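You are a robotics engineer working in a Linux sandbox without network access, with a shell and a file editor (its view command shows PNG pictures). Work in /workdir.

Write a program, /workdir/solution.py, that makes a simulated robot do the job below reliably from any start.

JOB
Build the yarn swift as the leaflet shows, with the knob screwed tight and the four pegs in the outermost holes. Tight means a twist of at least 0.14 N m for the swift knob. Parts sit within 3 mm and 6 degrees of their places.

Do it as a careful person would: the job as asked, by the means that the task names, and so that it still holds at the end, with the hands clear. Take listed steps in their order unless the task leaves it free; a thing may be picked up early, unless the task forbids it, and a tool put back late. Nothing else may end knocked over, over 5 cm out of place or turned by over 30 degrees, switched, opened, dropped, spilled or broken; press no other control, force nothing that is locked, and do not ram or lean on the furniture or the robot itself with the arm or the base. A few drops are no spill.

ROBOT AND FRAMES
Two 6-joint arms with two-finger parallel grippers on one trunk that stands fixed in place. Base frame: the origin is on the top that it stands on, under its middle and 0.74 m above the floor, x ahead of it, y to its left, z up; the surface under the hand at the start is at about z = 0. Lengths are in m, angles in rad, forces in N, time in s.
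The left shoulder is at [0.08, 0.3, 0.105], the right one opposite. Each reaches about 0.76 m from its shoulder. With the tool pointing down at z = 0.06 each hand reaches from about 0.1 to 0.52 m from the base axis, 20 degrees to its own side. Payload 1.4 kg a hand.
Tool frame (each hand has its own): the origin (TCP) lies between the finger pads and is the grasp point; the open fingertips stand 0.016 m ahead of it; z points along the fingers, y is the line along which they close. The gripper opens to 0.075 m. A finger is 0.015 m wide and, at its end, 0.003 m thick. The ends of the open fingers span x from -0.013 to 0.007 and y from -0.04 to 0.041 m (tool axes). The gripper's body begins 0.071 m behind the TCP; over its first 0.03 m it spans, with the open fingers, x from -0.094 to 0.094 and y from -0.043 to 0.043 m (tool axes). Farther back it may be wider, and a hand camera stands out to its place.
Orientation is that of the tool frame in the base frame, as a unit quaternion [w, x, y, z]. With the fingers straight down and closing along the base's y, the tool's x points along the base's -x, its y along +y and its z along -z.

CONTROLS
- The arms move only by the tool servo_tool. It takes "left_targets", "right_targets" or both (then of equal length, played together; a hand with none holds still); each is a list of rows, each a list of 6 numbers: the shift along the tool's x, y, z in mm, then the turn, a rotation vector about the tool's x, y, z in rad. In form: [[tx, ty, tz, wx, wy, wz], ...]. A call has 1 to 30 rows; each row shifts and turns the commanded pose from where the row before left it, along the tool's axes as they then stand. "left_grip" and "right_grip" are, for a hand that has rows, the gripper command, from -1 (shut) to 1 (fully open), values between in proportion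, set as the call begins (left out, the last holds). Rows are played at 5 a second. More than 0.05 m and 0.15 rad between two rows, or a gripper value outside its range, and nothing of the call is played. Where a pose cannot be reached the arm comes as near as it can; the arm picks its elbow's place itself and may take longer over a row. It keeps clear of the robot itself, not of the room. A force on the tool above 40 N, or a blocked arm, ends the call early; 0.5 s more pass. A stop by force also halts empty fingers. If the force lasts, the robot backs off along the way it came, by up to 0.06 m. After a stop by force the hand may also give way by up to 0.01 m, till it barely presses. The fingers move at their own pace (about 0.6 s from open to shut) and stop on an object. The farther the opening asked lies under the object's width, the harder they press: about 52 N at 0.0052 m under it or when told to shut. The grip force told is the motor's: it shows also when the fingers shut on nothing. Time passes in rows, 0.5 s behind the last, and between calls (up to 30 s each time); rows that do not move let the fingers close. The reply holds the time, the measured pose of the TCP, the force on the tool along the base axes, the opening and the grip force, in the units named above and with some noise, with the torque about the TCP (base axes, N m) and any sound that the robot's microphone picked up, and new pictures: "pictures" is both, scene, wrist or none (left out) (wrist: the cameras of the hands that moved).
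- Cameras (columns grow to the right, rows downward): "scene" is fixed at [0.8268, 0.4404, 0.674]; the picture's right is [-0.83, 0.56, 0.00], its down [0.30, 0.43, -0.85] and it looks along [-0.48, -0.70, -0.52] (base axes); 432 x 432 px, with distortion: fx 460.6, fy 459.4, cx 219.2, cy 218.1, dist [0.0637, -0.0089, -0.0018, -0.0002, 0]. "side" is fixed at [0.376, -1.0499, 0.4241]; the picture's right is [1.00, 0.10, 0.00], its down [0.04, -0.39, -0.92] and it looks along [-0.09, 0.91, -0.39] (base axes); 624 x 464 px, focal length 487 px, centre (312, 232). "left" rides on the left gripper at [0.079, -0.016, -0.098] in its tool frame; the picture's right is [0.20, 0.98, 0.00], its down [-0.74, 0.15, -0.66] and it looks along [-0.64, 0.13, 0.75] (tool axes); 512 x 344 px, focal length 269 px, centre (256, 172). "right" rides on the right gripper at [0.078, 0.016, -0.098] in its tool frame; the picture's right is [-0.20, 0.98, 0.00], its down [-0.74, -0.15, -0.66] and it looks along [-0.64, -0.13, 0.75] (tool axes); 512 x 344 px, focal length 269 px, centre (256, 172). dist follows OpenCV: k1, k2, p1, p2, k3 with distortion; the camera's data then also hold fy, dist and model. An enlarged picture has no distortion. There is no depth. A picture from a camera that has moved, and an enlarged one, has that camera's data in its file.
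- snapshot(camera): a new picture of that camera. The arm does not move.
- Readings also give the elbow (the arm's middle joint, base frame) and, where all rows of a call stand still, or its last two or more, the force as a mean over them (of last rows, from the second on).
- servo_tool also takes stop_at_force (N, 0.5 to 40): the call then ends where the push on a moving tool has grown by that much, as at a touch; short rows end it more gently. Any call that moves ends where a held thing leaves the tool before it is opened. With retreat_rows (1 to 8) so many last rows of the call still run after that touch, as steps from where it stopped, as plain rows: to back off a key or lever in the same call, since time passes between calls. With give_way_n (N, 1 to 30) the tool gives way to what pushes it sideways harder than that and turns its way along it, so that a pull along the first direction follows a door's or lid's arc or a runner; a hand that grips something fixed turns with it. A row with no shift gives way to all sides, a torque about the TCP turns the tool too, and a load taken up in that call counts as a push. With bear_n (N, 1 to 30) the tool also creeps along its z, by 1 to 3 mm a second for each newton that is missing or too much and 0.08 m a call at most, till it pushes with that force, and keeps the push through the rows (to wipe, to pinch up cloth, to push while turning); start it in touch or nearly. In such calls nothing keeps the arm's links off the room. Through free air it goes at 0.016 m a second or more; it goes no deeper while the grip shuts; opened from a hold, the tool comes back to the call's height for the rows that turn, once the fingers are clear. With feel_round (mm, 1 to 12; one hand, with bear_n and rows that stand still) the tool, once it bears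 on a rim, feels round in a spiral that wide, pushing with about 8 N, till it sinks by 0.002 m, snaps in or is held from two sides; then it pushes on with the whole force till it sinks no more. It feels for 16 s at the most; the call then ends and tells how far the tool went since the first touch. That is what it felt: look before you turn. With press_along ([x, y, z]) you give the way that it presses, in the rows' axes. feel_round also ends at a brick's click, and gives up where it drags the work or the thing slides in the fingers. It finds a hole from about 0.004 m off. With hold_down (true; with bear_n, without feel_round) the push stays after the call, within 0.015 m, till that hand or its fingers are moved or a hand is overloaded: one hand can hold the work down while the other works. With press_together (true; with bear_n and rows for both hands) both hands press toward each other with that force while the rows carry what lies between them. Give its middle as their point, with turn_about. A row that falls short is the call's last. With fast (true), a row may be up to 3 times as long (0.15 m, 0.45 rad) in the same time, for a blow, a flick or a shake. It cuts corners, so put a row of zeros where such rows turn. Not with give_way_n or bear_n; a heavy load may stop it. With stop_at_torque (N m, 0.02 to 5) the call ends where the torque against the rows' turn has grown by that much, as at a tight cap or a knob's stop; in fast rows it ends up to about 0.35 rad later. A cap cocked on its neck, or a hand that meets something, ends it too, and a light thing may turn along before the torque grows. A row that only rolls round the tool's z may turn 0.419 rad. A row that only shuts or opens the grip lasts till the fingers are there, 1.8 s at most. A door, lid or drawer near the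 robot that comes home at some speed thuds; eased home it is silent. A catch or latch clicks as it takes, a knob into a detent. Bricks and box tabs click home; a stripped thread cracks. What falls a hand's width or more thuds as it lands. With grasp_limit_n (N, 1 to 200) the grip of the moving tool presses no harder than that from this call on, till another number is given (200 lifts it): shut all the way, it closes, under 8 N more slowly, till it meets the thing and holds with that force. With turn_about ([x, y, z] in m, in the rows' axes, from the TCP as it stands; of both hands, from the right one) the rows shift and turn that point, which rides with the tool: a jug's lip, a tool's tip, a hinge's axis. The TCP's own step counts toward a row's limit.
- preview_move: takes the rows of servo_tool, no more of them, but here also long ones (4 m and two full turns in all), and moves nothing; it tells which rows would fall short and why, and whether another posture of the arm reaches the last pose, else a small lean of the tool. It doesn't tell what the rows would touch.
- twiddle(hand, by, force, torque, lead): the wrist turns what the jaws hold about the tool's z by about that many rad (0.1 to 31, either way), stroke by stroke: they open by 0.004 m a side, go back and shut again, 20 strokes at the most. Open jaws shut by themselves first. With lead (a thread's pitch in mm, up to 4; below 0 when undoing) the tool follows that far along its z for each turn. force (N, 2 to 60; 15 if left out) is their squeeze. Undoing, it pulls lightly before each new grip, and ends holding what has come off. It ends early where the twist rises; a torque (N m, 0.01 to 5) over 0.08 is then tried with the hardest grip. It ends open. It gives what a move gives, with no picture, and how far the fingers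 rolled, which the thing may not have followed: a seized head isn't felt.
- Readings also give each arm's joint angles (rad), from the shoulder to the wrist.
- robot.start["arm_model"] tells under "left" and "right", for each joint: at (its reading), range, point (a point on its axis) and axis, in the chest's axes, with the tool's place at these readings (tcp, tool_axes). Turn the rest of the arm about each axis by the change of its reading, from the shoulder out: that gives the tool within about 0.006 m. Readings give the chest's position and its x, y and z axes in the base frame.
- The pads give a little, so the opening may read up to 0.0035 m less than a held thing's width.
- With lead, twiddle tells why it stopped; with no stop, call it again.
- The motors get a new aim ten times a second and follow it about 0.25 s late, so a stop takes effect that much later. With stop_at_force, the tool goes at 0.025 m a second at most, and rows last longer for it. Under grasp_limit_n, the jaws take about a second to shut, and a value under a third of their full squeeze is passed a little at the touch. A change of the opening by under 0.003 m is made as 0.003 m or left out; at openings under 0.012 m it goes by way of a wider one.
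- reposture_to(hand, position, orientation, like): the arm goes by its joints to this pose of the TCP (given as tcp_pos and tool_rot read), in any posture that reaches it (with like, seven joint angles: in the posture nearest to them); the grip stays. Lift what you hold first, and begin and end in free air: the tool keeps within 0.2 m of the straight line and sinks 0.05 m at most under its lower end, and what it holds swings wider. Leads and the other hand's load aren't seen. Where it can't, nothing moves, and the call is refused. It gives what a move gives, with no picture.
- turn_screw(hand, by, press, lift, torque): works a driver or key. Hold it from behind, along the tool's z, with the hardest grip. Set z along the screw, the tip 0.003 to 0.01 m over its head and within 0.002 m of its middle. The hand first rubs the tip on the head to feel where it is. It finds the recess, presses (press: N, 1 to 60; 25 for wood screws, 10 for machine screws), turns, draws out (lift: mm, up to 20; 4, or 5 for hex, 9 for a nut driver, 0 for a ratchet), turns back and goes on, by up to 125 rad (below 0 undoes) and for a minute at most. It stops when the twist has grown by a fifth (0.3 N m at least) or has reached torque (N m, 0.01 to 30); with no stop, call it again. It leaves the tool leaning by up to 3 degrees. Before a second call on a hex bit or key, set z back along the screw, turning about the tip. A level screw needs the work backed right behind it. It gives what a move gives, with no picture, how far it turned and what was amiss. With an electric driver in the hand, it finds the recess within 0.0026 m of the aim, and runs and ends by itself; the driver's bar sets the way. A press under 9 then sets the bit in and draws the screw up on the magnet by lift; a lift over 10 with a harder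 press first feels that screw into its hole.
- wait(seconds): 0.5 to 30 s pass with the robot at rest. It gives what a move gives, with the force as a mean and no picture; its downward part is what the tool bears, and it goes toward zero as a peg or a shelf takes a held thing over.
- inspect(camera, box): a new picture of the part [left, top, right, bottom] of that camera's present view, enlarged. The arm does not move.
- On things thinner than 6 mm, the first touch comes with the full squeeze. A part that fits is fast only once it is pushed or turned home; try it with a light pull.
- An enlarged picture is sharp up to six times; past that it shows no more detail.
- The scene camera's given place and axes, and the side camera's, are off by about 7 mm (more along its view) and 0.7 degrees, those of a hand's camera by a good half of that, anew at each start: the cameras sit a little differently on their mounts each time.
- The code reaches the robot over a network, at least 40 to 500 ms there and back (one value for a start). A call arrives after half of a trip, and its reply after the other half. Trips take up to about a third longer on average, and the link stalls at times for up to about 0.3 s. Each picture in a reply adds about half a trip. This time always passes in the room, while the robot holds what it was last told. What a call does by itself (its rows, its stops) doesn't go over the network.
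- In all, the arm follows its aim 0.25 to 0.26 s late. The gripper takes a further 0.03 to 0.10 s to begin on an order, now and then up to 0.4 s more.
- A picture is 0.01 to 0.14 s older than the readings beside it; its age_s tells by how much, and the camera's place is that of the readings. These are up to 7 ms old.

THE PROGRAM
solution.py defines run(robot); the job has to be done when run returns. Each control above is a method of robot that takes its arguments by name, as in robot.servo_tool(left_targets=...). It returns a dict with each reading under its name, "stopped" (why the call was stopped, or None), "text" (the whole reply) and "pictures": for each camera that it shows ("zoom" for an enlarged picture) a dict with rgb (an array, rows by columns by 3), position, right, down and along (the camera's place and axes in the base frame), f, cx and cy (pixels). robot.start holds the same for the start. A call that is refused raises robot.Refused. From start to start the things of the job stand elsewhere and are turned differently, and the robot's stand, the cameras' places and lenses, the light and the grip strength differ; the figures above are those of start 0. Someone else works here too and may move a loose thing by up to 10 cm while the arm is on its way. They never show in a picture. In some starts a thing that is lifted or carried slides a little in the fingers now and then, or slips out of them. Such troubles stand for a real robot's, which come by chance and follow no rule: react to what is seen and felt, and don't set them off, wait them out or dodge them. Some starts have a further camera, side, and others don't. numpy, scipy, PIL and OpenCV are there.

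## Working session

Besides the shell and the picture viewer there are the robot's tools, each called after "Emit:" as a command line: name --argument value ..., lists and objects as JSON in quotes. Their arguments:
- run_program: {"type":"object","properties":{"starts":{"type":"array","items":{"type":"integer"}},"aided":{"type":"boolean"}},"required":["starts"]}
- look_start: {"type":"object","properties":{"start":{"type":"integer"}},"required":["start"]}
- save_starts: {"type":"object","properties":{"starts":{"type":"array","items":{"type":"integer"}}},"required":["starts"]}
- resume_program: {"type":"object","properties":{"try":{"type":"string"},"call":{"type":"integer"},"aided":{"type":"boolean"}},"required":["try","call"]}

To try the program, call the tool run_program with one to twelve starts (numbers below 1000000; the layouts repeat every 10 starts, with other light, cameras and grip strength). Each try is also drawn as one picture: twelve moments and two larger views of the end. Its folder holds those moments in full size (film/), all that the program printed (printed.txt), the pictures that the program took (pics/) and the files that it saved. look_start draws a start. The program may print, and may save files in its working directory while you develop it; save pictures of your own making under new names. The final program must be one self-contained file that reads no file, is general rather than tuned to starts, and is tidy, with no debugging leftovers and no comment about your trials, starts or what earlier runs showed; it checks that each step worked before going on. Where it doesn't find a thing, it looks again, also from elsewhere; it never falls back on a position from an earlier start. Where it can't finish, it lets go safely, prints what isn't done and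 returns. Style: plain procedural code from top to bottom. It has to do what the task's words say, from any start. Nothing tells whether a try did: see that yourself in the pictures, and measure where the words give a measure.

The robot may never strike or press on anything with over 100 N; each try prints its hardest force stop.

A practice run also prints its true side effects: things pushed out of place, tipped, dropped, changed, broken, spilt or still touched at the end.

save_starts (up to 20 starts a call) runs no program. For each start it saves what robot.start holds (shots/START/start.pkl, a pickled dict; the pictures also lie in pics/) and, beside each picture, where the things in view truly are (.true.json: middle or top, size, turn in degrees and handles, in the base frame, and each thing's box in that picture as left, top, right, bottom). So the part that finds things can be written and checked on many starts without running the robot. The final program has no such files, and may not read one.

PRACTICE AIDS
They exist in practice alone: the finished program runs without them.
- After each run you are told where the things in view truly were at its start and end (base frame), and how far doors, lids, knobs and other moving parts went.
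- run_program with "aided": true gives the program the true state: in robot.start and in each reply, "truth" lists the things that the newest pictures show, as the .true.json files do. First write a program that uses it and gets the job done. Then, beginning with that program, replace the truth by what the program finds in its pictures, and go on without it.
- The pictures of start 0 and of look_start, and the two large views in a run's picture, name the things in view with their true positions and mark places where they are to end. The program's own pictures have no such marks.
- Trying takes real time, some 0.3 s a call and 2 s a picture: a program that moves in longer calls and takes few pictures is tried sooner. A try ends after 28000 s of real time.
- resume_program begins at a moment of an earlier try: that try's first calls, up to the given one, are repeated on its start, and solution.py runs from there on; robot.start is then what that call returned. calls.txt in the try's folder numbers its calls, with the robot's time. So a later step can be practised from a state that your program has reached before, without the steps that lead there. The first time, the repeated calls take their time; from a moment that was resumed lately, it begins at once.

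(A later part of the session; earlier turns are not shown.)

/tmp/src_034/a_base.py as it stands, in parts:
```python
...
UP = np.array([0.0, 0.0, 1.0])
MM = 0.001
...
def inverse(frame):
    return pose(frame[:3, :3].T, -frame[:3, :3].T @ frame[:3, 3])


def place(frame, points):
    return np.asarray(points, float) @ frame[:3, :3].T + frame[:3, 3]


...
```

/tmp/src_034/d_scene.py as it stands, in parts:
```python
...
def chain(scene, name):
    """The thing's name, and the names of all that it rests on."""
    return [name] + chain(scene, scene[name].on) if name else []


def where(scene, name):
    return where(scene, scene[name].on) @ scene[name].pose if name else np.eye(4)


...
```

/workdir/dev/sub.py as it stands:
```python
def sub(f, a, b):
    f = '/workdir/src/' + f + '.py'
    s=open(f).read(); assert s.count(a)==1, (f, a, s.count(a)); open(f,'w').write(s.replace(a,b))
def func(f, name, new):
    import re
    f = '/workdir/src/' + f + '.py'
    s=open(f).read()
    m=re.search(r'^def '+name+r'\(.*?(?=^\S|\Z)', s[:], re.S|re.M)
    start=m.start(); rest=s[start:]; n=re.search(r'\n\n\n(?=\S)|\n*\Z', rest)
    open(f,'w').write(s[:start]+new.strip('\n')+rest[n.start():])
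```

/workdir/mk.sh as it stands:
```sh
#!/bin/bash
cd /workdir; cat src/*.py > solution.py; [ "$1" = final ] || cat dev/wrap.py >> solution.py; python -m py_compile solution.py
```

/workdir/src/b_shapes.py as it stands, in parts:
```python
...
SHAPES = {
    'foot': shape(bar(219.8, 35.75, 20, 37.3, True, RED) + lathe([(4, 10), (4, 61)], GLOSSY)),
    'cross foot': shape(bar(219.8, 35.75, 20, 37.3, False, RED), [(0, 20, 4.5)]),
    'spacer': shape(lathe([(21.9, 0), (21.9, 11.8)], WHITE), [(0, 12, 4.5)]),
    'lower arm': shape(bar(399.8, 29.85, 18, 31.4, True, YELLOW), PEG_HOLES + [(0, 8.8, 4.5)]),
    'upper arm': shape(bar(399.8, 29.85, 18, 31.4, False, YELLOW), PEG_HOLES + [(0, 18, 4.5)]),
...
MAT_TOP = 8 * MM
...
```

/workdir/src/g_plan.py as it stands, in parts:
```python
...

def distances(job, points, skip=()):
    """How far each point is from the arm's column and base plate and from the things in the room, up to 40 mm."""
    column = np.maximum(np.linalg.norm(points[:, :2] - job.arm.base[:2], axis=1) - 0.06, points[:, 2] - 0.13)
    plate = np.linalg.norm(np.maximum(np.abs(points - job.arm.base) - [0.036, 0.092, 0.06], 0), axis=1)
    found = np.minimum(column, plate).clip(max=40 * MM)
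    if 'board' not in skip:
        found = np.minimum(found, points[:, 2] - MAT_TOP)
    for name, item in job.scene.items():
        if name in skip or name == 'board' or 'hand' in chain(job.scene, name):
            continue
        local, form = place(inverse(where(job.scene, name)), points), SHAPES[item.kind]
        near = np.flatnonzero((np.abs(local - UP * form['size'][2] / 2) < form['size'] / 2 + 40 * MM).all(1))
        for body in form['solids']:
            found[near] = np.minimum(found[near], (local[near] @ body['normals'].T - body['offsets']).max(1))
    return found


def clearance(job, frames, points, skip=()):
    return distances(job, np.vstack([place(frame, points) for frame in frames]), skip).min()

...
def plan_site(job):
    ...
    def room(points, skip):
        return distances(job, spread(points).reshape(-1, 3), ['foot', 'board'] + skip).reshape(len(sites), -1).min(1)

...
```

```bash
cd /workdir && cat src/z_run.py
```

```text
# ---------------------------------------------------------------- the job

# What goes onto the bolt, in order: on what it rests, its seat there, the height of its half-lap, and its play.
STACK = {'cross foot': ('foot', flat(0, 0, 0, np.pi / 2), 20 * MM, six(0.4, 0.4, 1, 0.3, 0.3, 1)),
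         'spacer': ('foot', flat(0, 0, 20 * MM), 0, six(0.4, 0.4, 1, 0.3, 0.3, 0)),
         'lower arm': ('foot', flat(0, 0, 32 * MM), 0, six(0.4, 0.4, 1, 0.3, 0.3, 4)),
         'upper arm': ('lower arm', flat(0, 0, 0, np.pi / 2), 18 * MM, six(0.4, 0.4, 1, 0.3, 0.3, 1))}
KNOB_SEAT = flat(0, 0, 50 * MM)
KNOB_GRIP = pose(DOWN, [0, 0, 24 * MM])
ON_THREAD = six(0.3, 0.3, 1, 0.3, 0.3, 0)
HANGING = six(3, 3, 3, 2, 2, 2)
PEGS = ('peg 1', 'peg 2', 'peg 3', 'peg 4')
OUTER_HOLES = [(arm, flat(x * MM, 0, 2 * MM)) for arm in ARMS for x in (-180, 180)]
RACK_HOLES = [('rack', flat(x * MM, 0, 2 * MM)) for x in (-82.5, -27.5, 27.5, 82.5)]
IN_HOLE = six(0.4, 0.4, 3, 1, 1, 0)
ROCKING = six(0.4, 0.4, 1, 1.2, 1.2, 4)
STROKE = 3.3
HAND = ('hand', 'camera', 'finger -', 'finger +')


def find_board(robot):
    """The board's rough pose, or None, and the last readings. If need be, the hands rise and turn to look from elsewhere."""
    reply, pictures = robot.start, list(robot.start['pictures'].values())
    board = board_in(pictures)
    for roll in (0.06, -0.12, 0.06):
        if board is None:
            rows = [[0, 0, -1, 0, 0, roll]] * 12
            reply = robot.servo_tool(left_targets=rows, right_targets=rows, pictures='both')
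            pictures += reply['pictures'].values()
            board = board_in(pictures)
    return board, reply


def begin(robot, board, reply):
    hand = 'right' if board[1, 3] < 0 else 'left'
    mount = inverse(read_pose(reply, hand)) @ camera_pose(reply['pictures'][hand])
    scene = {'hand': thing(None, np.eye(4), READ), 'camera': thing(None, mount, FIXED, 'hand'),
             'finger -': thing('finger -', np.eye(4), FIXED, 'hand'), 'finger +': thing('finger +', np.eye(4), FIXED, 'hand'),
             'board': thing('board', board, FIXED)}
    joints = np.array(reply[hand + '_joint angles'])[JOINTS]
    job = SimpleNamespace(robot=robot, hand=hand, arm=arm_of(robot.start, hand), joints=joints, command=joints, play=PLAY,
                          bias=np.zeros(6), usual_bias=np.zeros(6), sag=np.zeros(6), scene=scene, held=None, origin=None,
                          tight=False, doubted=set(), surveys=0)
    note(job, reply)
    return job


def fitted(job, name):
    """Whether the part has been built into the swift."""
    return name in job.scene and 'foot' in chain(job.scene, name)[1:]


def above(job, azimuth, radius, roll):
    """A pose from which the camera overlooks the board, with the fingers higher than the pegs."""
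    tool = pose(turn([0, -5 * DEG, 0]) @ DOWN @ turn(UP * roll), [radius, 0, 0])
    return pose(np.eye(3), job.arm.base) @ flat(0, 0, 0.168, azimuth) @ tool


def look_around(job):
    """Pictures of the whole board from above, by which the camera's mount, the board and the bias are set."""
    ends = sorted(bearing(job.arm, end) for end in place(job.scene['board'].pose, [[-0.28, 0, 0], [0.28, 0, 0]]))
    azimuths = np.linspace(*ends, 4) + 0.2 * np.sin(2.4 * job.surveys)
    job.surveys += 1
    follow(job, rise_from(job, job.joints + job.bias, 0.16))
    set_fingers(job, OPEN)
    anchor(job)
    far, near = [(azimuth, 0.28, 0) for azimuth in azimuths], [(azimuth, 0.15, 0) for azimuth in azimuths[::-1]]
    sideways = [(azimuths.mean(), 0.16, roll) for roll in (-1.2, 1.2)]
    views = []
    for viewpoint in far + near + sideways:
        travel(job, above(job, *viewpoint))
        servo(job, [STILL], pictures='wrist')
        views.append(view_now(job))
    job.scene['camera'].pose = fit_mount(job.scene, [view.picture for view in views])
    board, job.usual_bias = fit_board(job, views)
    shift = board @ inverse(job.scene['board'].pose)
    for item in job.scene.values():
        if item.on is None:
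            item.pose = item.expected = shift @ item.pose
    for view in views:
        view.hand['hand'] = thing(None, tool_at(job.arm, view.joints + job.usual_bias), READ)
    return views


def find_pegs(scene, views, holes):
    """Puts the pegs into the scene. One that sticks in a hole without being home counts as loose."""
    names = list(PEGS)
    for height in (0, 8 * MM):
        for base, seat in holes:
            taken = [name for name in PEGS if name in scene and distance(where(scene, name), where(scene, base) @ seat) < 20 * MM]
            if names and not taken and find_seated(scene, views, names[0], thing('peg', raised(seat, height), IN_HOLE, base)):
                name = names.pop(0)
                if step_between(seat, scene[name].pose)[2] > 3 * MM:
                    scene[name] = lying('peg', where(scene, name), IN_HOLE)


def survey(job):
    """Looks the board over and finds anew what is built, every loose part and every peg."""
    views = look_around(job)
    scene = {name: job.scene[name] for name in (*HAND, 'board')}
    if fitted(job, 'cross foot'):
        find_swift(scene, views, {name: job.scene[name] for name in ('foot', *STACK, 'knob') if name == 'foot' or fitted(job, name)})
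    if fitted(job, 'upper arm') and 'knob' not in scene:
        find_seated(scene, views, 'knob', thing('knob', raised(KNOB_SEAT, 8 * MM), ON_THREAD, 'foot'))
    for name in ('lower arm', 'upper arm', 'foot', 'cross foot', 'rack', 'knob', 'spacer'):
        if name not in scene:
            find_part(scene, views, name, name)
    for name, (base, seat, _, doubt) in STACK.items():
        if name not in scene and base in scene:
            find_seated(scene, views, name, thing(name, seat, doubt, base))
    find_pegs(scene, views, OUTER_HOLES * fitted(job, 'upper arm') + RACK_HOLES * ('rack' in scene))
    for view in views + views:
        scene = fit(seen_from(scene, view), view.picture, (10, 5, 3))
        settle_scene(scene)
    job.scene = scene
    job.bias = joints_for(job.arm, scene['hand'].pose, job.joints + job.usual_bias) - job.joints


def set_foot(job):
    site = plan_site(job)
    for name in CLEARED:
        frame = job.scene[name].pose
        if room_from_site(name, frame, site) < 3 * MM or name == 'knob' and ease_of(job, name, frame) < 0:
            fetch(job, name, site=site)
    if np.abs(step_between(site, job.scene['foot'].pose)).max() > 1e-6:
        pick(job, 'foot', site)
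        set_down(job, site)


def thread_on(job, name, base, seat, lap, doubt):
    """Puts a part over the bolt and down to its seat, through a half-lap of that height if it has one."""
    pick(job, name, where(job.scene, base) @ seat)
    top = BOLT_TOP + MAT_TOP - (where(job.scene, base) @ seat)[2, 3]
    seat = carry_to(job, base, seat, top + 12 * MM)
    entry = lap / 2 + 0.2 * MM if lap else 0
    push_in(job, base, seat, top - entry, entry)
    job.origin = None
    lower(job, base, seat, 3.5 * MM)
    let_go(job, base, seat, doubt)


def comes_along(job):
    """Whether the swift rises with the knob in a light pull; it is then set down again."""
    standing = job.scene['foot']
    job.scene['foot'] = thing('foot', inverse(job.scene['hand'].pose) @ standing.pose, HANGING, 'hand')
    try:
        dip(job, -10 * MM)
        look(job)
    finally:
        hanging, job.scene = job.scene, {**job.scene, 'foot': standing}
    picture = job.reply['pictures'][job.hand]
    best = max(hanging, follow_picture(job.scene, picture, None), key=lambda scene: judge(scene, picture))
    foot = where(best, 'foot')
    job.scene['foot'] = lying('foot', on_mat(foot))
    if where(best, 'knob')[2, 3] - foot[2, 3] > BOLT_TOP + 1.5 * MM:
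        return False
    dip(job, max(foot[2, 3] - MAT_TOP, 0) + MM)
    look(job)
    return True


def start_knob(job):
    """Sets the knob on the bolt and turns it till the thread has caught."""
    pick(job, 'knob', where(job.scene, 'foot') @ KNOB_SEAT)
    origin = job.origin
    for tries in range(8):
        seat = carry_to(job, 'foot', KNOB_SEAT, 24 * MM, -1.5)
        go_straight(job, hand_over(job, 'foot', seat, 11 * MM + HOVER + MM))
        look(job, 'foot', 'knob')
        dip_into(job, 'foot', aside(seat, 0.5 * MM * np.sqrt(tries), tries), 11 * MM, 0)
        start, job.origin = raised(job.scene['hand'].pose, -2 * MM), None
        follow(job, swivel(job, start, where(job.scene, 'foot')[:3, 3], -STROKE, 0.7 * MM), free=False)
        look(job, 'foot')
        if comes_along(job):
            job.scene['knob'], job.held = thing('knob', raised(KNOB_SEAT, 8 * MM), ON_THREAD, 'foot'), None
            return
        job.origin = origin
    raise Setback('the knob does not catch')


def round_knob(job):
    """The grip on the knob with the hand turned as it is."""
    return flat(*where(job.scene, 'knob')[:3, 3], yaw_of(job.scene['hand'].pose) - np.pi) @ KNOB_GRIP


def regrip_knob(job, force):
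    """Opens the fingers, turns the hand back and grips the knob anew."""
    play(job, [job.joints + job.sag])
    set_fingers(job, 44 * MM)
    start = round_knob(job)
    follow(job, swivel(job, start, start[:3, 3], STROKE * (1.4 + job.joints[5]) / 3))
    tolerance = six(1, 1, 1.5, 1, 1, 10)
    for _ in range(5):
        look(job, 'foot', 'knob')
        error = error_to(job, round_knob(job), UP * 10 * MM) / tolerance
        if np.abs(error).max() < 1:
            break
        adjust(job, error, slopes_at(job, UP * 10 * MM) / tolerance[:, None])
    set_fingers(job, 0, grasp_limit_n=force)


def screw_knob(job):
    """Runs the knob down till it resists and then tightens it, bearing on it so that the swift does not turn along."""
    friction = [0.1]
    for _ in range(24):
        regrip_knob(job, 15)
        knob, start = job.scene['knob'], raised(job.scene['hand'].pose, -8 * MM)
        try:
            follow(job, swivel(job, start, where(job.scene, 'knob')[:3, 3], -STROKE, 0.7 * MM), free=False, stop_at_torque=0.15)
        except Setback:
            if knob.pose[2, 3] < KNOB_SEAT[2, 3] + 3 * MM:
                break
        else:
            friction.append(job.reply[job.hand + '_torque'][2])
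            knob.pose = knob.expected = raised(knob.pose, -0.7 * MM)
    else:
        raise Setback('the knob does not run down')
    regrip_knob(job, 200)
    way = swivel(job, raised(job.scene['hand'].pose, -10 * MM), where(job.scene, 'knob')[:3, 3], -0.87)
    offset = job.command - way[0]
    for joints in way[1:]:
        play(job, [joints + offset] * 2)
        job.tight = job.reply[job.hand + '_torque'][2] > np.median(friction) + 0.28
        if job.tight:
            break
    play(job, [job.joints + job.sag] * 2)
    open_and_rise(job)
    look(job, 'foot', 'knob')
    if not job.tight:
        raise Setback('the knob is not tight')


def arms_askew(job):
    """The angle of the arms to the feet."""
    return np.mean([wrap(yaw_of(inverse(job.scene['foot'].pose) @ where(job.scene, name)) - turned, np.pi)
                    for name, turned in zip(ARMS, (0, np.pi / 2))])


def align_arms(job):
    """Turns the arms back over the feet."""
    options = []
    for name in ARMS:
        grip = pose(DOWN, [0.06, 0, 0.02])
        merit, _, frame = best_turn(job, name, where(job.scene, name), grip, 30 * MM, 50 * MM, ['board', name])
        options.append((merit, name, inverse(where(job.scene, name)) @ frame @ grip))
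    _, name, grip = max(options, key=lambda option: option[0])
    reach_round(job, name, grip)
    set_fingers(job, 0, grasp_limit_n=15)
    arm, angle = job.scene['lower arm'], arms_askew(job)
    follow(job, swivel(job, job.scene['hand'].pose, where(job.scene, 'foot')[:3, 3], -angle))
    arm.pose = arm.expected = arm.pose @ flat(0, 0, 0, -angle)
    open_and_rise(job)
    look(job, 'foot')


def set_peg(job, base, seat):
    """Sticks the held peg into a hole."""
    seat = carry_to(job, base, seat, 30 * MM)
    push_in(job, base, seat, 16 * MM, 0)
    lower(job, base, seat, 9 * MM)
    let_go(job, base, seat, IN_HOLE)


def free_holes(job):
    """The outermost holes that have no peg, those farthest from the rack first."""
    filled = [job.scene[name] for name in PEGS if fitted(job, name)]
    holes = [(arm, seat) for arm, seat in OUTER_HOLES if not any(peg.on == arm and peg.pose[0, 3] * seat[0, 3] > 0 for peg in filled)]
    return sorted(holes, key=lambda hole: -distance(where(job.scene, hole[0]) @ hole[1], job.scene['rack'].pose))


def undone(job):
    """What is still to do."""
    steps = [f'the {name} is not on the swift' for name in (*STACK, 'knob', *PEGS) if not fitted(job, name)]
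    if not job.tight:
        steps.append('the knob is not tight')
    if fitted(job, 'upper arm') and abs(arms_askew(job)) > 2.5 * DEG:
        steps.append('the arms are not over the feet')
    return steps


def build(job):
    """Does the leaflet's steps that are left."""
    for name in ('foot', *STACK, 'knob', 'rack'):
        if name not in job.scene:
            raise Setback(f'the {name} is not to be seen')
    if not fitted(job, 'cross foot'):
        set_foot(job)
    for name, fit_on_bolt in STACK.items():
        if not fitted(job, name):
            thread_on(job, name, *fit_on_bolt)
    if not fitted(job, 'knob'):
        start_knob(job)
    elif not job.tight:
        frame = best_turn(job, 'knob', where(job.scene, 'knob'), KNOB_GRIP, 30 * MM, 52 * MM, ['board', 'knob'])[2]
        reach_round(job, 'knob', inverse(where(job.scene, 'knob')) @ frame @ KNOB_GRIP)
    if not job.tight:
        screw_knob(job)
    if 'the arms are not over the feet' in undone(job):
        align_arms(job)
    job.scene['lower arm'].doubt = ROCKING
    for base, seat in free_holes(job):
        loose = [name for name in PEGS if name in job.scene and not fitted(job, name)]
        if not loose:
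            raise Setback('a peg is not to be seen')
        hole = where(job.scene, base) @ seat
        pick(job, min(loose, key=lambda name: (distance(where(job.scene, name), hole) > 20 * MM,
                                               np.linalg.norm(where(job.scene, name)[:3, 3] - job.arm.base))), hole)
        set_peg(job, base, seat)


def put_back(job):
    if job.origin.kind == 'peg':
        set_peg(job, job.origin.on, job.origin.pose)
    else:
        set_down(job, job.origin.pose)


def free_hand(job):
    """Gets the fingers empty after a setback: what they still hold is put back, or left in its fit."""
    try:
        if job.held and job.origin and holds_load(job):
            put_back(job)
    except Setback as setback:
        print(setback)
    job.scene.pop(job.held, None)
    job.held = None
    set_fingers(job, min(job.width + 14 * MM, OPEN))


def run(robot):
    board, reply = find_board(robot)
    if board is None:
        print('not done: the board with the kit is not to be seen')
        return
    job, states, built = begin(robot, board, reply), [], False
    while not built and states.count(undone(job)) < 8:
        try:
            survey(job)
            built = not undone(job)
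            if not built:
                build(job)
        except (Setback, robot.Refused) as setback:
            print(setback)
            free_hand(job)
        states.append(undone(job))
    print('the swift is built' if built else 'not done: ' + '; '.join(undone(job) or ['the last check']))
    try:
        follow(job, rise_from(job, job.joints + job.bias, 0.28))
    except Setback as setback:
        print(setback)
```

```bash
cd /workdir && cat dev/t39.py dev/t38.py dev/t40.py dev/sub.py; cat src/b_shapes.py; ls runs | tail -30
```

```text
import sys, pickle, glob; sys.path.insert(0,'/workdir/dev')
from ov import *
np.set_printoptions(precision=2,suppress=True,linewidth=200)
for run in ('038_start1','038_start20','038_start25'):
    st, LOG, calls = pickle.load(open(f'runs/{run}/log.pkl','rb')); arm=arm_of(st,'right')
    L=LOG[0]
    job=SimpleNamespace(arm=arm,scene=L['scene'],**L['extra']); job.bias=job.usual_bias
    print(run,{n:(where(job.scene,n)[:2,3]*1000).round() for n in ('board','foot','lower arm','upper arm','knob','rack','spacer')})
    xs=np.arange(0.205,0.271,0.005); ys=np.arange(-0.36,-0.269,0.01)
    print('      ',xs*1000)
    for y in ys:
        row=[]
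        for x in xs:
            best=(-9,)
            for yaw in np.arange(25,66,5)*DEG:
                s=flat(x,y,MAT_TOP,yaw)
                margin=mat_margin(job,place(s,cross_points(0.11,0.018,0))).min()
                radii=np.linalg.norm((place(s,cross_points(0.18,0,0)[[0,61,62,123]])-arm.base)[:,:2],axis=1)
                reach=min(radii.min()-0.115,0.38-radii.max())
                feet=distances(job,place(s,cross_points(0.11,0.018,0.01)),['foot','board','cross foot']).min()
                arms=distances(job,place(s,cross_points(0.2,0.015,0.01)),['foot','board','cross foot','spacer','lower arm']).min()
                v=np.array([margin/0.01,reach/0.02,feet/0.02,arms/0.015])
                best=max(best,(v.min(),'mrfa'[v.argmin()]))
            row.append('%4.1f%s'%(min(best[0],1),best[1]))
        print('%.3f'%y,' '.join(row))
"""offline: the whole plan with true motions replaced by teleports; argv: names, count, early"""
import sys; sys.path.insert(0,'/workdir/dev')
from t32 import *
import time
g=fetch.__globals__
def goto(job,frame):
    job.joints=joints_for(job.arm,frame)-job.bias; job.scene['hand']=thing(None,frame,READ)
def fake_take(job,name,frame,grip,gap):
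    kind=job.scene[name].kind; job.scene[name]=lying(kind,frame); job.width=SHAPES[kind]['size'][1]+gap
    top=raised(frame@grip,GRIPS[kind][3]+0.018); plan_way(job,top)
    job.width=SHAPES[kind]['size'][1]; goto(job,raised(frame@grip,0.022))
    job.held=name; job.scene[name]=thing(kind,inverse(grip),GRIPPED,'hand'); job.moves.append(f'{name}:{grip[0,3]*1000:.0f}/{np.degrees(np.arcsin(grip[0,2])):.0f}')
def fake_travel(job,goal): plan_way(job,goal); goto(job,goal)
def release(job,base,seat,doubt):
    goto(job,raised(hand_over(job,base,seat,0),0.025)); name,job.held=job.held,None; job.scene[name]=thing(job.scene[name].kind,seat,doubt,base)
def fake_down(job,spot): release(job,None,carry_to(job,None,spot,0.015),LYING)
g.update(take=fake_take,set_down=fake_down,travel=fake_travel,look=lambda *a,**k:None,push_in=lambda *a:None,lower=lambda *a:None,let_go=release)
def displaced2(job,name):
    for _ in range(300):
        r=rng.uniform(0.06,0.1); a=rng.uniform(0,2*np.pi); yaw=rng.uniform(-5,5)*DEG
        p=job.scene[name].pose
        fr=flat(p[0,3]+r*np.cos(a),p[1,3]+r*np.sin(a),p[2,3],yaw_of(p)+yaw)
        pts=place(fr,SHAPES[job.scene[name].kind]['point'])
        if mat_margin(job,pts).min()<-0.005: continue
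        if distances(job,pts,['board',name]+[n for n in job.scene if name in chain(job.scene,n)]).min()<0.008: continue
        return fr
    return p
early=int(sys.argv[3])
for run in sys.argv[4:] or ('034_start19','034_start17'):
    job0=mkjob(run)
    for name in sys.argv[1].split(','):
        bad=0; nf=0
        for k in range(int(sys.argv[2])):
            job=copy(job0); job.scene={n:copy(i) for n,i in job0.scene.items()}; job.moves=[]; job.held=None; fr=np.eye(4)
            goto(job,above(job,0,0.16,1.2))
            try:
                if name!='none' and (early or name=='foot'): job.scene[name]=lying(name,displaced2(job,name)); fr=job.scene[name].pose
                set_foot(job)
                for n,f in list(STACK.items())+[('knob',None)]:
                    if n==name and not early: fr=displaced2(job,name); job.scene[name]=lying(name,fr)
                    if f: thread_on(job,n,*f)
                    else: pick(job,'knob',where(job.scene,'foot')@KNOB_SEAT); release(job,'foot',carry_to(job,'foot',KNOB_SEAT,0.024,-1.5),ON_THREAD)
                job.tight=True; build(job)
                nf+=len(job.moves)>10
            except Setback as e:
                bad+=1; print('   ',run,name,fr[:2,3],e,job.moves[-3:],'site',where(job.scene,'foot')[:2,3],round(yaw_of(where(job.scene,'foot'))/DEG),flush=True)
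        print(run,name,'early' if early else 'late','bad',bad,'fetched',nf,flush=True)
import sys, pickle, glob; sys.path.insert(0,'/workdir/dev')
from ov import *
np.set_printoptions(precision=0,suppress=True,linewidth=200)
for d in sorted(glob.glob('runs/03[2478]_*')):
    S=pickle.load(open(d+'/surv.pkl','rb'))
    n=int(d.split('start')[1]); y0=-0.35 if n%10 in (0,1,3,6,9) else -0.30
    print(d[5:],[((s['scene']['board'].pose[:2,3]-[0.288,y0])*1000).round().tolist() for s in S[:3]], open(d+'/log.txt').readline().strip()[12:])
ims=[]
for run in ('038_start1','038_start25'):
    st, LOG, calls = pickle.load(open(f'runs/{run}/log.pkl','rb')); arm=arm_of(st,'right')
    s=pickle.load(open(f'runs/{run}/surv.pkl','rb'))[0]
    for v in s['views'][-2:]:
        sc=fit(seen_from(s['scene'],v),v.picture,(10,5,3)); C=inverse(where(sc,'camera'))
        im=cv2.resize(v.picture['rgb'][...,::-1],None,fx=1.5,fy=1.5).copy()
        def draw(P,col):
            q=place(C,P)
            if (q[:,2]>0.01).all(): cv2.polylines(im,[(project(v.picture,q)*1.5).astype(np.int32)],True,col,1)
        for z,col in ((0,(0,255,0)),(0.02,(0,255,255))): draw(arm.base+np.array([[.036,.092,z],[.036,-.092,z],[-.036,-.092,z],[-.036,.092,z]]),col)
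        for z in (0.02,0.07): draw(arm.base+circle(0.06,z),(255,0,255))
        ims.append(im)
cv2.imwrite('/tmp/o.png',np.vstack([np.hstack(ims[:2]),np.hstack(ims[2:])]))
def sub(f, a, b):
    f = '/workdir/src/' + f + '.py'
    s=open(f).read(); assert s.count(a)==1, (f, a, s.count(a)); open(f,'w').write(s.replace(a,b))
def func(f, name, new):
    import re
    f = '/workdir/src/' + f + '.py'
    s=open(f).read()
    m=re.search(r'^def '+name+r'\(.*?(?=^\S|\Z)', s[:], re.S|re.M)
    start=m.start(); rest=s[start:]; n=re.search(r'\n\n\n(?=\S)|\n*\Z', rest)
    open(f,'w').write(s[:start]+new.strip('\n')+rest[n.start():])
# ---------------------------------------------------------------- the shapes of the kit and the fingers (in mm)

# What things are made of, and how that looks beside the mat: log red/green, log green/blue, log brightness.
MAT, RED, YELLOW, PALE, WHITE, GLOSSY, PURPLE, TABLE, FINGER = range(9)
LOOKS = np.array([[0, 0, 0], [0.43, 0.32, -0.2], [0.22, 0.32, 0.1], [0.14, 0.27, 0.05], [0, 0, 0.35], [0, 0, 0.3],
                  [0.25, -0.35, -0.3], [0.23, 0.29, -0.1], [0, 0, -0.9]])


def solid(low, high, stuff):
    """The convex body between two rings of corners: its planes, and points along its edges."""
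    count = len(low)
    corners = np.vstack([low, high]) * MM
    ring, after = np.arange(count), (np.arange(count) + 1) % count
    faces = [corners[[i, j, count + j, count + i]] for i, j in zip(ring, after)] + [corners[:count], corners[count:]]
    middle = corners.mean(0)
    normals = unit(np.array([np.cross(face, np.roll(face, -1, 0)).sum(0) for face in faces]))
    centres = np.array([face.mean(0) for face in faces])
    normals *= np.sign(np.sum(normals * (centres - middle), 1))[:, None]
    edges = []
    for i, j in zip(ring, after):
        for a, b, left, right in ((j, count + j, i, j), (i, j, i, count), (count + i, count + j, i, count + 1)):
            along = corners[b] - corners[a]
            pieces = int(np.linalg.norm(along) / (4 * MM)) + 1
            for share in (np.arange(pieces) + 0.5) / pieces:
                edges.append(np.r_[corners[a] + share * along, along / pieces, normals[left], normals[right], count > 8])
    return dict(normals=normals, offsets=np.sum(normals * centres, 1), middle=middle, stuff=stuff, corners=corners,
                radius=np.linalg.norm(corners - middle, axis=1).max(), edges=np.array(edges))


def slab(outline, width, stuff, y=0.0):
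    """An outline of x and z, drawn out along y."""
    return solid(*[[(x, y + side * width / 2, z) for x, z in outline] for side in (-1, 1)], stuff)


def block(x0, x1, z0, z1, width, stuff, y=0.0):
    return slab([(x0, z0), (x1, z0), (x1, z1), (x0, z1)], width, stuff, y)


def circle(radius, z, count=24):
    angles = np.arange(count) * 2 * np.pi / count
    return np.c_[radius * np.cos(angles), radius * np.sin(angles), np.full(count, float(z))]


def lathe(profile, stuff):
    """A turned body from pairs of radius and height."""
    return [solid(circle(*low), circle(*high), stuff) for low, high in zip(profile, profile[1:]) if high[1] > low[1]]


def bar(length, width, height, notch, notch_up, stuff):
    """A bar with a half-lap notch in its middle and a bevel at each end."""
    def level(z):
        return z if notch_up else height - z
    end, gap = length / 2, notch / 2
    outline = [(gap, 0), (end, 0), (end, height - 3), (end - 3, height), (gap, height)]
    halves = [slab([(side * x, level(z)) for x, z in outline], width, stuff) for side in (-1, 1)]
    return halves + [block(-gap, gap, level(0), level(height / 2 - 0.2), width, stuff)]


def shape(solids, holes=()):
    """Solids and holes (x, z, radius), with all their edge points in one table."""
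    spokes = circle(1, 0, 12)
    rims = [np.c_[(spokes * radius + [x, 0, z]) * MM, np.cross(UP, spokes) * radius * MM / 2,
                  np.tile(UP, (12, 1)), -spokes, np.full(12, 2)] for x, z, radius in holes]
    table = np.vstack([body['edges'] for body in solids] + rims)
    corners = np.vstack([body['corners'] for body in solids])
    return dict(solids=solids, point=table[:, :3], tangent=table[:, 3:6], left=table[:, 6:9], right=table[:, 9:12],
                round=table[:, 12] == 1, rim=table[:, 12] == 2, size=np.ptp(corners, axis=0), stuff=solids[0]['stuff'])


def finger(side):
    levels = [(16, -5.1, 6.1, 2.9), (-9, -25, 6.8, 6.4), (-53, -45, 8, 23), (-71, -45, 8, 23)]
    rings = [[(back, 0, z), (front, 0, z), (front, side * thick, z), (back, side * thick, z)]
             for z, back, front, thick in levels]
    return shape([solid(low, high, FINGER) for low, high in zip(rings, rings[1:])])


PEG_HOLES = [(side * x, 18, 4.9) for side in (-1, 1) for x in (110, 145, 180)]
SHAPES = {
    'foot': shape(bar(219.8, 35.75, 20, 37.3, True, RED) + lathe([(4, 10), (4, 61)], GLOSSY)),
    'cross foot': shape(bar(219.8, 35.75, 20, 37.3, False, RED), [(0, 20, 4.5)]),
    'spacer': shape(lathe([(21.9, 0), (21.9, 11.8)], WHITE), [(0, 12, 4.5)]),
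    'lower arm': shape(bar(399.8, 29.85, 18, 31.4, True, YELLOW), PEG_HOLES + [(0, 8.8, 4.5)]),
    'upper arm': shape(bar(399.8, 29.85, 18, 31.4, False, YELLOW), PEG_HOLES + [(0, 18, 4.5)]),
    'knob': shape(lathe([(11, 0), (11, 5), (15.9, 7.8), (15.9, 17.5), (15, 20), (6, 23)], RED)),
    'peg': shape(lathe([(2.7, 0), (4.2, 1.5), (4.2, 16), (7.85, 16), (7.85, 73), (6.5, 78.5), (8.7, 83.6), (6.3, 90.7)], RED)
                 + lathe([(6.3, 90.7), (6, 91.6)], GLOSSY)),
    'rack': shape([block(-107.5, 107.5, 0, 18, 34, PALE)]),
    'board': shape([block(-312.2, 312.2, 0, 8, 324.4, MAT)]
                   + [block(side * 320, side * 312.2, 0, 8.04, 340, PURPLE) for side in (-1, 1)]
                   + [block(-312.2, 312.2, 0, 8.04, 7.8, PURPLE, side * 166.1) for side in (-1, 1)]),
    'finger -': finger(-1),
    'finger +': finger(1),
}
ROUND = ('spacer', 'knob', 'peg')
ARMS = ('lower arm', 'upper arm')
MAT_TOP = 8 * MM
BOLT_TOP = 61 * MM


033_start1
033_start14
034_start17
034_start18
034_start19
034_start20
034_start21
034_start22
034_start23
034_start24
034_start25
034_start26
034_start27
034_start28
035_start17
035_start19
036_start17
036_start19
037_start20
037_start25
037_start27
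037_start29
037_start30
037_start31
037_start32
037_start33
038_start1
038_start14
038_start20
038_start25
```

```bash
cd /workdir && cat src/a_base.py src/h_handle.py
```

```text
"""Builds the yarn swift with one arm, guided by that hand's camera.

A model of the kit is fitted to the edges in every picture. That tells where the hand truly is, where the
parts lie and how a held part sits in the fingers; the moves are then corrected for the joints' play.
"""
from copy import copy
from itertools import product
from types import SimpleNamespace

import cv2
import numpy as np
from scipy.linalg import eigh
from scipy.optimize import least_squares
from scipy.spatial.transform import Rotation

UP = np.array([0.0, 0.0, 1.0])
MM = 0.001
DEG = np.pi / 180


class Setback(Exception):
    """Something that ends the present try at a step."""


# ---------------------------------------------------------------- poses

def turn(vector):
    return cv2.Rodrigues(np.array(vector, float))[0]


def turn_vector(rotation):
    return Rotation.from_matrix(rotation).as_rotvec()


def pose(rotation, position):
    frame = np.eye(4)
    frame[:3, :3], frame[:3, 3] = rotation, position
    return frame


def flat(x, y, z, yaw=0.0):
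    return pose(turn(UP * yaw), [x, y, z])


def raised(frame, height):
    return pose(frame[:3, :3], frame[:3, 3] + UP * height)


def inverse(frame):
    return pose(frame[:3, :3].T, -frame[:3, :3].T @ frame[:3, 3])


def place(frame, points):
    return np.asarray(points, float) @ frame[:3, :3].T + frame[:3, 3]


def nudge(frame, step):
    """The frame shifted and turned by six numbers along its own axes."""
    return frame @ pose(turn(step[3:]), step[:3])


def step_between(first, second):
    """The six numbers that nudge the first frame onto the second."""
    gap = inverse(first) @ second
    return np.r_[gap[:3, 3], turn_vector(gap[:3, :3])]


def distance(first, second):
    return np.linalg.norm(first[:3, 3] - second[:3, 3])


def six(*values):
    """Three lengths in mm and three angles in degrees, as metres and radians."""
    return np.array(values) * np.repeat([MM, DEG], 3)


def yaw_of(frame):
    return np.arctan2(frame[1, 0], frame[0, 0])


def tilt_of(frame):
    return np.arccos(np.clip(frame[2, 2], -1, 1))


def wrap(angle, period=2 * np.pi):
    return (angle + period / 2) % period - period / 2


def unit(vectors):
    return vectors / np.maximum(np.linalg.norm(vectors, axis=-1, keepdims=True), 1e-12)


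# ---------------------------------------------------------------- looking, taking and placing

HOVER = 2.3 * MM
# The usual grip on each part: how far along it, how high, the tool's leans, and how deep the fingers reach round it.
GRIPS = {'foot': (0.032, 0.020, (0, 10), 0.016), 'cross foot': (0.032, 0.020, (0, 10), 0.016),
         'lower arm': (0.032, 0.019, (0, 10), 0.016), 'upper arm': (0.030, 0.019, (0, 10), 0.016),
         'spacer': (0, 0.0185, (0,), 0.009), 'knob': (0, 0.0225, (0,), 0.016), 'peg': (0, 0.055, (20, 10), 0.053)}


def view_now(job):
    hand = {name: copy(job.scene[name]) for name in ('hand', 'finger -', 'finger +')}
    return SimpleNamespace(picture=job.reply['pictures'][job.hand], joints=job.joints, hand=hand)


def settle_scene(scene):
    for item in scene.values():
        if item.on is None:
            item.expected = item.pose


def holds_load(job):
    return job.width > SHAPES[job.scene[job.held].kind]['size'][1] - 7 * MM


def look(job, *names, closely=False):
    """Takes a picture and fits the scene to it; the named things have to be where the scene has them."""
    servo(job, [STILL], pictures='wrist')
    job.scene = follow_picture(job.scene, job.reply['pictures'][job.hand], job.held)
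    job.bias = joints_for(job.arm, job.scene['hand'].pose, job.joints + job.bias) - job.joints
    settle_scene(job.scene)
    if job.held and not holds_load(job):
        raise Setback(f'the {job.held} is not in the fingers')
    for name in filter(None, names):
        item = job.scene[name]
        doubtful = closely and item.seen > 15 and item.support < 0.25 and (name, job.held) not in job.doubted
        if doubtful:
            job.doubted.add((name, job.held))
        if doubtful or item.met < 0.35 * item.shown - 20:
            raise Setback(f'the {name} is not where it was')


def travel(job, goal, **options):
    """Goes to a far pose, where the bias of the present posture no longer holds."""
    job.bias = job.usual_bias
    note(job, job.reply)
    follow(job, plan_way(job, goal), **options)


def error_to(job, goal, point):
    """How a point of the tool has to shift, and the tool to turn, to be as at the goal."""
    frame = job.scene['hand'].pose
    return np.r_[place(goal, point) - place(frame, point), turn_vector(goal[:3, :3] @ frame[:3, :3].T)]


def creep(job, goal, tolerance):
    """Goes to a near pose and corrects by the readings till it is within the tolerances."""
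    go_straight(job, goal)
    for _ in range(4):
        error = error_to(job, goal, np.zeros(3)) / tolerance
        if np.abs(error).max() < 1:
            return
        adjust(job, error, slopes_at(job, np.zeros(3)) / tolerance[:, None])


def grips(kind):
    """Tool poses on a part that leave its joint free; a leaning tool reaches farther."""
    along, height, leans, _ = GRIPS[kind]
    return [pose(turn([0, -lean * DEG, 0]) @ DOWN, [along, 0, height]) for lean in leans]


def odd_grips(kind):
    """Tool poses that reach a part in tight places, each with its cost: nearer to a bar's end, or leaning about the tips."""
    along, height, _, _ = GRIPS[kind]
    found = []
    for farther, lean in product((0,) if kind in ROUND else (0, 0.03, 0.06), np.arange(-30, 21, 10) * DEG):
        tips = pose(turn([0, -lean, 0]) @ DOWN, [along + farther, 0, height - 16 * MM + 5 * MM * abs(np.sin(lean))])
        found.append((3 * farther + 0.2 * abs(lean), tips @ flat(0, 0, -16 * MM)))
    return found


def reach_round(job, name, grip, gap=20 * MM):
    """Brings the fingers round a part, open by that much more than its width."""
    kind = job.scene[name].kind
    set_fingers(job, SHAPES[kind]['size'][1] + gap, grasp_limit_n=200)
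    anchor(job)
    travel(job, raised(where(job.scene, name) @ grip, GRIPS[kind][3] + 18 * MM))
    look(job, name, closely=True)
    creep(job, raised(where(job.scene, name) @ grip, GRIPS[kind][3] + 3 * MM), six(2, 2, 3, 1, 1, 1))
    look(job, name, closely=True)
    creep(job, where(job.scene, name) @ grip, six(1, 1, 1.3, 0.7, 0.7, 0.7))


def take(job, name, frame, grip, gap):
    """Grips a part, which is taken to lie at that pose, and lifts it a little."""
    kind = job.scene[name].kind
    job.origin, job.scene[name] = job.scene[name], lying(kind, frame)
    reach_round(job, name, grip, gap)
    set_fingers(job, 0)
    look(job, name)
    job.held, job.scene[name] = name, thing(kind, inverse(job.scene['hand'].pose) @ where(job.scene, name), GRIPPED, 'hand')
    go_straight(job, raised(job.scene['hand'].pose, (28 if kind == 'peg' else 22) * MM))
    look(job, name)


def try_grip(job, name, frame, grip, gap, roll=0.0):
    kind = job.scene[name].kind
    return best_turn(job, kind, frame, grip, 30 * MM, SHAPES[kind]['size'][1] + gap, ['board', name], roll)


def ease_of(job, name, frame, roll=0.0):
    """The merit of the best usual grip on a part at that pose."""
    return max(try_grip(job, name, frame, grip, 20 * MM, roll)[0] for grip in grips(name))


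def fetch(job, name, roll=0.0, site=None):
    """Moves a part to the nearest free spot where the usual grip reaches it, and off the swift's site if one is given."""
    options = [(try_grip(job, name, where(job.scene, name), grip, 12 * MM), cost, grip) for cost, grip in odd_grips(name)]
    (merit, taking_roll, frame), _, grip = max(options, key=lambda option: min(option[0][0], 0.7) - option[1])
    if merit < -0.1:
        raise Setback(f'the {name} cannot be reached')
    for spot in free_spots(job, name, frame):
        if site is not None and room_from_site(name, spot, site) < 12 * MM:
            continue
        if try_grip(job, name, spot, grip, 14 * MM, taking_roll)[0] > 0.3 and ease_of(job, name, spot, roll) > 0.5:
            take(job, name, frame, grip, 12 * MM)
            set_down(job, spot)
            return
    raise Setback(f'there is no better spot for the {name}')


def pick(job, name, goal):
    """Takes a part in a grip that also suits its goal."""
    kind, options = job.scene[name].kind, []
    roll = try_grip(job, name, goal, grips(kind)[0], 12 * MM)[1]
    if kind != 'peg' and ease_of(job, name, where(job.scene, name), roll) < 0:
        fetch(job, name, roll)
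    for grip in grips(kind):
        placing, roll, _ = try_grip(job, name, goal, grip, 12 * MM)
        taking, _, frame = try_grip(job, name, where(job.scene, name), grip, 20 * MM, roll)
        options.append((min(taking, placing, 0.7), frame, grip))
    merit, frame, grip = max(options, key=lambda option: option[0])
    if merit < -0.1:
        raise Setback(f'the {name} cannot be reached')
    take(job, name, frame, grip, 20 * MM)


def miss_of(job, base, seat):
    """How far the held part is from a seat on its base, along the seat's axes."""
    return step_between(where(job.scene, base) @ seat, where(job.scene, job.held))


def hand_over(job, base, seat, height):
    return raised(where(job.scene, base) @ seat, height) @ inverse(job.scene[job.held].pose)


def carry_to(job, base, seat, height, roll=None):
    """Brings the held part above its seat; returns the seat, turned as suits the hand."""
    item = job.scene[job.held]
    merit, _, frame = best_turn(job, item.kind, where(job.scene, base) @ seat, inverse(item.pose), height,
                                job.width + 12 * MM, ['board'], roll or job.joints[5])
    if merit < -0.5:
        raise Setback(f'the place for the {job.held} cannot be reached')
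    seat = inverse(where(job.scene, base)) @ frame
    travel(job, hand_over(job, base, seat, height))
    look(job, base, job.held, closely=True)
    return seat


def aside(seat, width, tries):
    """A seat shifted sideways, each time in another direction."""
    return seat @ flat(width * np.cos(2.4 * tries), width * np.sin(2.4 * tries), 0)


def aim_at(job, base, seat, mouth, entry):
    """Brings the held part to hover over the mouth of a fit, which is so high above the seat and so high on the part."""
    room = 1.7 if job.scene[job.held].kind == 'peg' else 1
    for step in range(16):
        point = place(job.scene[job.held].pose, UP * entry)
        slopes, weights = slopes_at(job, point), np.eye(6)
        weights[:2, 2] = -slopes[:2, SHOULDER] / slopes[2, SHOULDER]
        weights /= six(0.55 * room, 0.55 * room, 2, 1.3 * room, 1.3 * room, 1.2 * room)[:, None]
        miss = weights @ error_to(job, hand_over(job, base, seat, mouth), point) + [0, 0, HOVER * weights[2, 2], 0, 0, 0]
        if max(np.linalg.norm(miss[:2]), *np.abs(miss[2:])) < max(1, step / 7):
            return
        adjust(job, miss, weights @ slopes)
        look(job, base, job.held)
    raise Setback(f'the {job.held} cannot be aimed')


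def dip_into(job, base, seat, mouth, entry):
    """Dips the held part at the mouth of a fit; returns whether it has gone in and how far to the side it is."""
    def reached():
        error = error_to(job, hand_over(job, base, seat, mouth), place(job.scene[job.held].pose, UP * entry))
        return error[2], np.linalg.norm(error[:2])

    aim_at(job, base, seat, mouth, entry)
    for _ in range(2):
        dip(job, 3.5 * MM - min(reached()[0], 0), place(job.scene[job.held].pose, UP * entry))
        look(job, base, job.held)
        depth, off = reached()
        on_chamfer = job.scene[job.held].kind == 'peg' and depth > 0.3 * MM and off < 1.5 * MM
        entered = on_chamfer or depth > 1.8 * MM and off < 3.5 * MM
        if entered or off > 2 * MM:
            break
    return entered, off


def push_in(job, base, seat, mouth, entry):
    """Brings the held part into the mouth of a fit. Where well aimed dips fail, the aim spirals outward."""
    go_straight(job, hand_over(job, base, seat, mouth + HOVER + MM))
    look(job, base, job.held)
    tries = 0
    for _ in range(20):
        entered, off = dip_into(job, base, aside(seat, 0.5 * MM * np.sqrt(max(tries - 1, 0)), tries), mouth, entry)
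        if entered:
            return
        tries += off < 1.2 * MM
    raise Setback(f'the {job.held} does not go in')


def lower(job, base, seat, enough):
    """Lowers the held part along its fit by steps too short to twist it in the fingers; eases it where it sticks.

    From the height that is enough, it slides home by its own weight."""
    stuck, tries = False, 0
    for _ in range(40):
        miss = miss_of(job, base, seat)
        if miss[2] < 2 * MM or stuck and miss[2] < enough:
            return
        straight = np.linalg.norm(miss[:2]) < 1.8 * MM and np.abs(miss[3:]).max() < 1.3 * DEG
        drop = -1.5 * MM if stuck else min(7.5 * MM, miss[2] + 0.5 * MM) if straight else 1 * MM
        go_straight(job, hand_over(job, base, aside(seat, 1.2 * MM * (tries > 1), tries), miss[2] - drop), 2 * MM, free=False)
        look(job, base, job.held)
        sunk = miss[2] - miss_of(job, base, seat)[2]
        stuck = not stuck and sunk < 0.4 * drop and (straight or miss[2] < enough)
        tries = 0 if sunk > 3 * MM else tries + stuck
    raise Setback(f'the {job.held} does not go down')


def open_and_rise(job):
    set_fingers(job, job.width + 14 * MM)
    follow(job, rise_from(job, job.joints + job.bias, job.scene['hand'].pose[2, 3] + 25 * MM))


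def let_go(job, base, seat, doubt):
    name, job.held = job.held, None
    job.scene[name] = thing(job.scene[name].kind, seat, doubt, base)
    open_and_rise(job)
    look(job, name)
    if step_between(seat, job.scene[name].pose)[2] > 3 * MM:
        raise Setback(f'the {name} has not gone home')


def on_mat(frame):
    return flat(*frame[:2, 3], MAT_TOP, yaw_of(frame))


def set_down(job, site):
    """Puts the held part on the mat."""
    seat = carry_to(job, None, site, 15 * MM)
    creep(job, hand_over(job, None, seat, 4 * MM), six(2, 2, 2, 1, 1, 1))
    go_straight(job, hand_over(job, None, seat, -0.5 * MM), 3 * MM, free=False)
    look(job, job.held)
    let_go(job, None, on_mat(where(job.scene, job.held)), LYING)
```

```bash
cd /workdir && cp -r src /tmp/src_037 && python - <<'E'
import sys; sys.path.insert(0,'dev')
from sub import *
func('g_plan','distances','''
def distances(job, points, skip=()):
    """How far each point is from the arm's column and base plate and from the things in the room, up to 40 mm."""
    found = np.maximum(np.linalg.norm(points[:, :2] - job.arm.base[:2], axis=1) - 0.06, points[:, 2] - 0.13).clip(max=40 * MM)
    if 'plate' not in skip:
        found = np.minimum(found, np.linalg.norm(np.maximum(np.abs(points - job.arm.base) - [0.036, 0.092, 0.025], 0), axis=1))
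    if 'board' not in skip:
        found = np.minimum(found, points[:, 2] - MAT_TOP)
    for name, item in job.scene.items():
        if name in skip or name == 'board' or 'hand' in chain(job.scene, name):
            continue
        local, form = place(inverse(where(job.scene, name)), points), SHAPES[item.kind]
        near = np.flatnonzero((np.abs(local - UP * form['size'][2] / 2) < form['size'] / 2 + 40 * MM).all(1))
        for body in form['solids']:
            from_faces = (local[near] @ body['normals'].T - body['offsets']).max(1)
            from_sphere = np.linalg.norm(local[near] - body['middle'], axis=1) - body['radius']
            found[near] = np.minimum(found[near], np.maximum(from_faces, from_sphere))
    return found
''')
sub('g_plan',"['foot', 'board'] + skip","['foot', 'board', 'plate'] + skip")
E
sed -i "s/\['foot','board','cross foot'/['foot','board','plate','cross foot'/g" dev/t39.py; ./mk.sh; python dev/t39.py
```

```text
038_start1 {'board': array([ 266., -350.]), 'foot': array([ 212., -349.]), 'lower arm': array([ 341., -334.]), 'upper arm': array([ 404., -334.]), 'knob': array([ 186., -174.]), 'rack': array([284., -74.]), 'spacer': array([ 156., -514.])}
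       [205. 210. 215. 220. 225. 230. 235. 240. 245. 250. 255. 260. 265. 270.]
-0.360 -0.2a -0.1r -0.4a -0.5a -0.5a -0.5a -0.5a -0.5a -0.5a -0.5a -0.5a -0.5a -0.5a -0.5a
-0.350  0.2r -0.1a -0.2r -0.2a -0.5a -0.5a -0.5a -0.5a -0.5a -0.5a -0.5a -0.5a -0.5a -0.5a
-0.340  0.2a  0.1r  0.1a -0.2a -0.3r -0.2a -0.5a -0.5a -0.5a -0.5a -0.5a -0.5a -0.5a -0.5a
-0.330  0.5r  0.5a  0.1a  0.1r  0.1a -0.2a -0.3r -0.2r -0.5a -0.5a -0.5a -0.5a -0.5a -0.5a
-0.320  0.4r  0.4r  0.5r  0.4a  0.1a  0.0r  0.0f -0.2f -0.5a -0.5a -0.5a -0.5a -0.5a -0.5a
-0.310  0.6r  0.6r  0.6r  0.4a  0.4r  0.3f  0.0f -0.2f -0.5a -0.5a -0.5a -0.5a -0.5a -0.5a
-0.300  0.7r  0.7r  0.8r  0.8f  0.5f  0.3f  0.0f -0.2f -0.5a -0.5a -0.5a -0.5a -0.5a -0.5a
-0.290  0.5r  0.6r  0.6r  0.4a  0.4r  0.3f  0.0f -0.2f -0.5a -0.5a -0.5a -0.5a -0.5a -0.5a
-0.280  0.4r  0.4r  0.5r  0.4a  0.1a  0.0r  0.0f -0.2f -0.5a -0.5a -0.5a -0.5a -0.5a -0.5a
-0.270  0.4a  0.4a  0.1a  0.1r  0.1a -0.2a -0.3r -0.2f -0.5a -0.5a -0.5a -0.5a -0.5a -0.5a
038_start20 {'board': array([ 281., -349.]), 'foot': array([ 226., -348.]), 'lower arm': array([ 355., -332.]), 'upper arm': array([ 418., -333.]), 'knob': array([ 201., -173.]), 'rack': array([298., -73.]), 'spacer': array([ 170., -513.])}
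       [205. 210. 215. 220. 225. 230. 235. 240. 245. 250. 255. 260. 265. 270.]
-0.360 -0.9r -0.5m  0.0m  0.2a -0.2a -0.3r -0.3a -0.5a -0.5a -0.5a -0.5a -0.5a -0.5a -0.5a
-0.350 -0.6m -0.3r  0.0m  0.2a  0.0r  0.1a -0.3a -0.3r -0.3a -0.5a -0.5a -0.5a -0.5a -0.5a
-0.340 -0.6m -0.1m  0.2r  0.3r  0.4a  0.1a -0.0r  0.0a -0.3a -0.4r -0.3f -0.5a -0.5a -0.5a
-0.330 -0.2r -0.1r  0.4m  0.7a  0.4a  0.3r  0.4a  0.0a -0.1r -0.0f -0.3f -0.5a -0.5a -0.5a
-0.320 -0.1m  0.4m  0.5r  0.5r  0.6r  0.7a  0.4a  0.2r  0.2f -0.0f -0.3f -0.5a -0.5a -0.5a
-0.310  0.2r  0.4m  0.6r  0.6r  0.7r  0.7a  0.6r  0.5f  0.2f -0.0f -0.3f -0.5a -0.5a -0.5a
-0.300  0.4m  0.7r  0.8r  0.8r  0.9r  1.0r  0.7f  0.5f  0.2f -0.0f -0.3f -0.5a -0.5a -0.5a
-0.290  0.2r  0.3m  0.6r  0.6r  0.7r  0.7a  0.6r  0.5f  0.2f -0.0f -0.3f -0.5a -0.5a -0.5a
-0.280 -0.2m  0.3m  0.5r  0.5r  0.6r  0.7a  0.4a  0.2r  0.2f -0.0f -0.3f -0.5a -0.5a -0.5a
-0.270 -0.2m -0.1r  0.4m  0.5a  0.4a  0.3r  0.4a  0.0a -0.1r -0.0f -0.3f -0.5a -0.5a -0.5a
038_start25 {'board': array([ 290., -305.]), 'foot': array([ 235., -303.]), 'lower arm': array([ 365., -289.]), 'upper arm': array([ 428., -290.]), 'knob': array([ 211., -129.]), 'rack': array([309., -29.]), 'spacer': array([ 179., -468.])}
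       [205. 210. 215. 220. 225. 230. 235. 240. 245. 250. 255. 260. 265. 270.]
-0.360 -1.4m -0.9m -0.7r -0.3m  0.2m  0.2a -0.1a  0.0a -0.1a -0.2f -0.3a -0.5a -0.5a -0.5a
-0.350 -1.1r -0.9m -0.4m -0.1r  0.2m  0.2r  0.3r  0.0a -0.1r  0.0r -0.3a -0.4r -0.4a -0.5a
-0.340 -1.0m -0.6r -0.4m  0.1m  0.5r  0.6r  0.4a  0.1r  0.3r  0.0a -0.2r -0.1r -0.4a -0.5a
-0.330 -0.8r -0.5m -0.0r  0.1r  0.6m  0.7a  0.4r  0.5r  0.4a  0.0r  0.2r -0.1f -0.4a -0.5a
-0.320 -0.6m -0.3r  0.0m  0.5m  0.6r  0.7r  0.9r  0.7a  0.4a  0.5f  0.2f -0.0f -0.4a -0.5a
-0.310 -0.6m -0.1m  0.3r  0.5m  0.7r  0.7r  0.8r  0.7a  0.7f  0.5f  0.2f -0.0f -0.4a -0.5a
-0.300 -0.6m -0.1m  0.4m  0.8r  0.9r  1.0r  1.0r  1.0f  0.7f  0.5f  0.2f -0.0f -0.3a -0.5a
-0.290 -0.6m -0.1m  0.3r  0.4m  0.7r  0.7r  0.8r  0.7r  0.7f  0.5f  0.2f -0.0f -0.3a -0.5a
-0.280 -0.6m -0.3r -0.1m  0.4m  0.6r  0.7r  0.9r  0.6a  0.3r  0.5f  0.2f -0.0f -0.3a -0.5a
-0.270 -0.8r -0.6m -0.1m  0.1r  0.4m  0.7a  0.4r  0.5r  0.3a  0.0r  0.2r -0.0f -0.3a -0.5a
```

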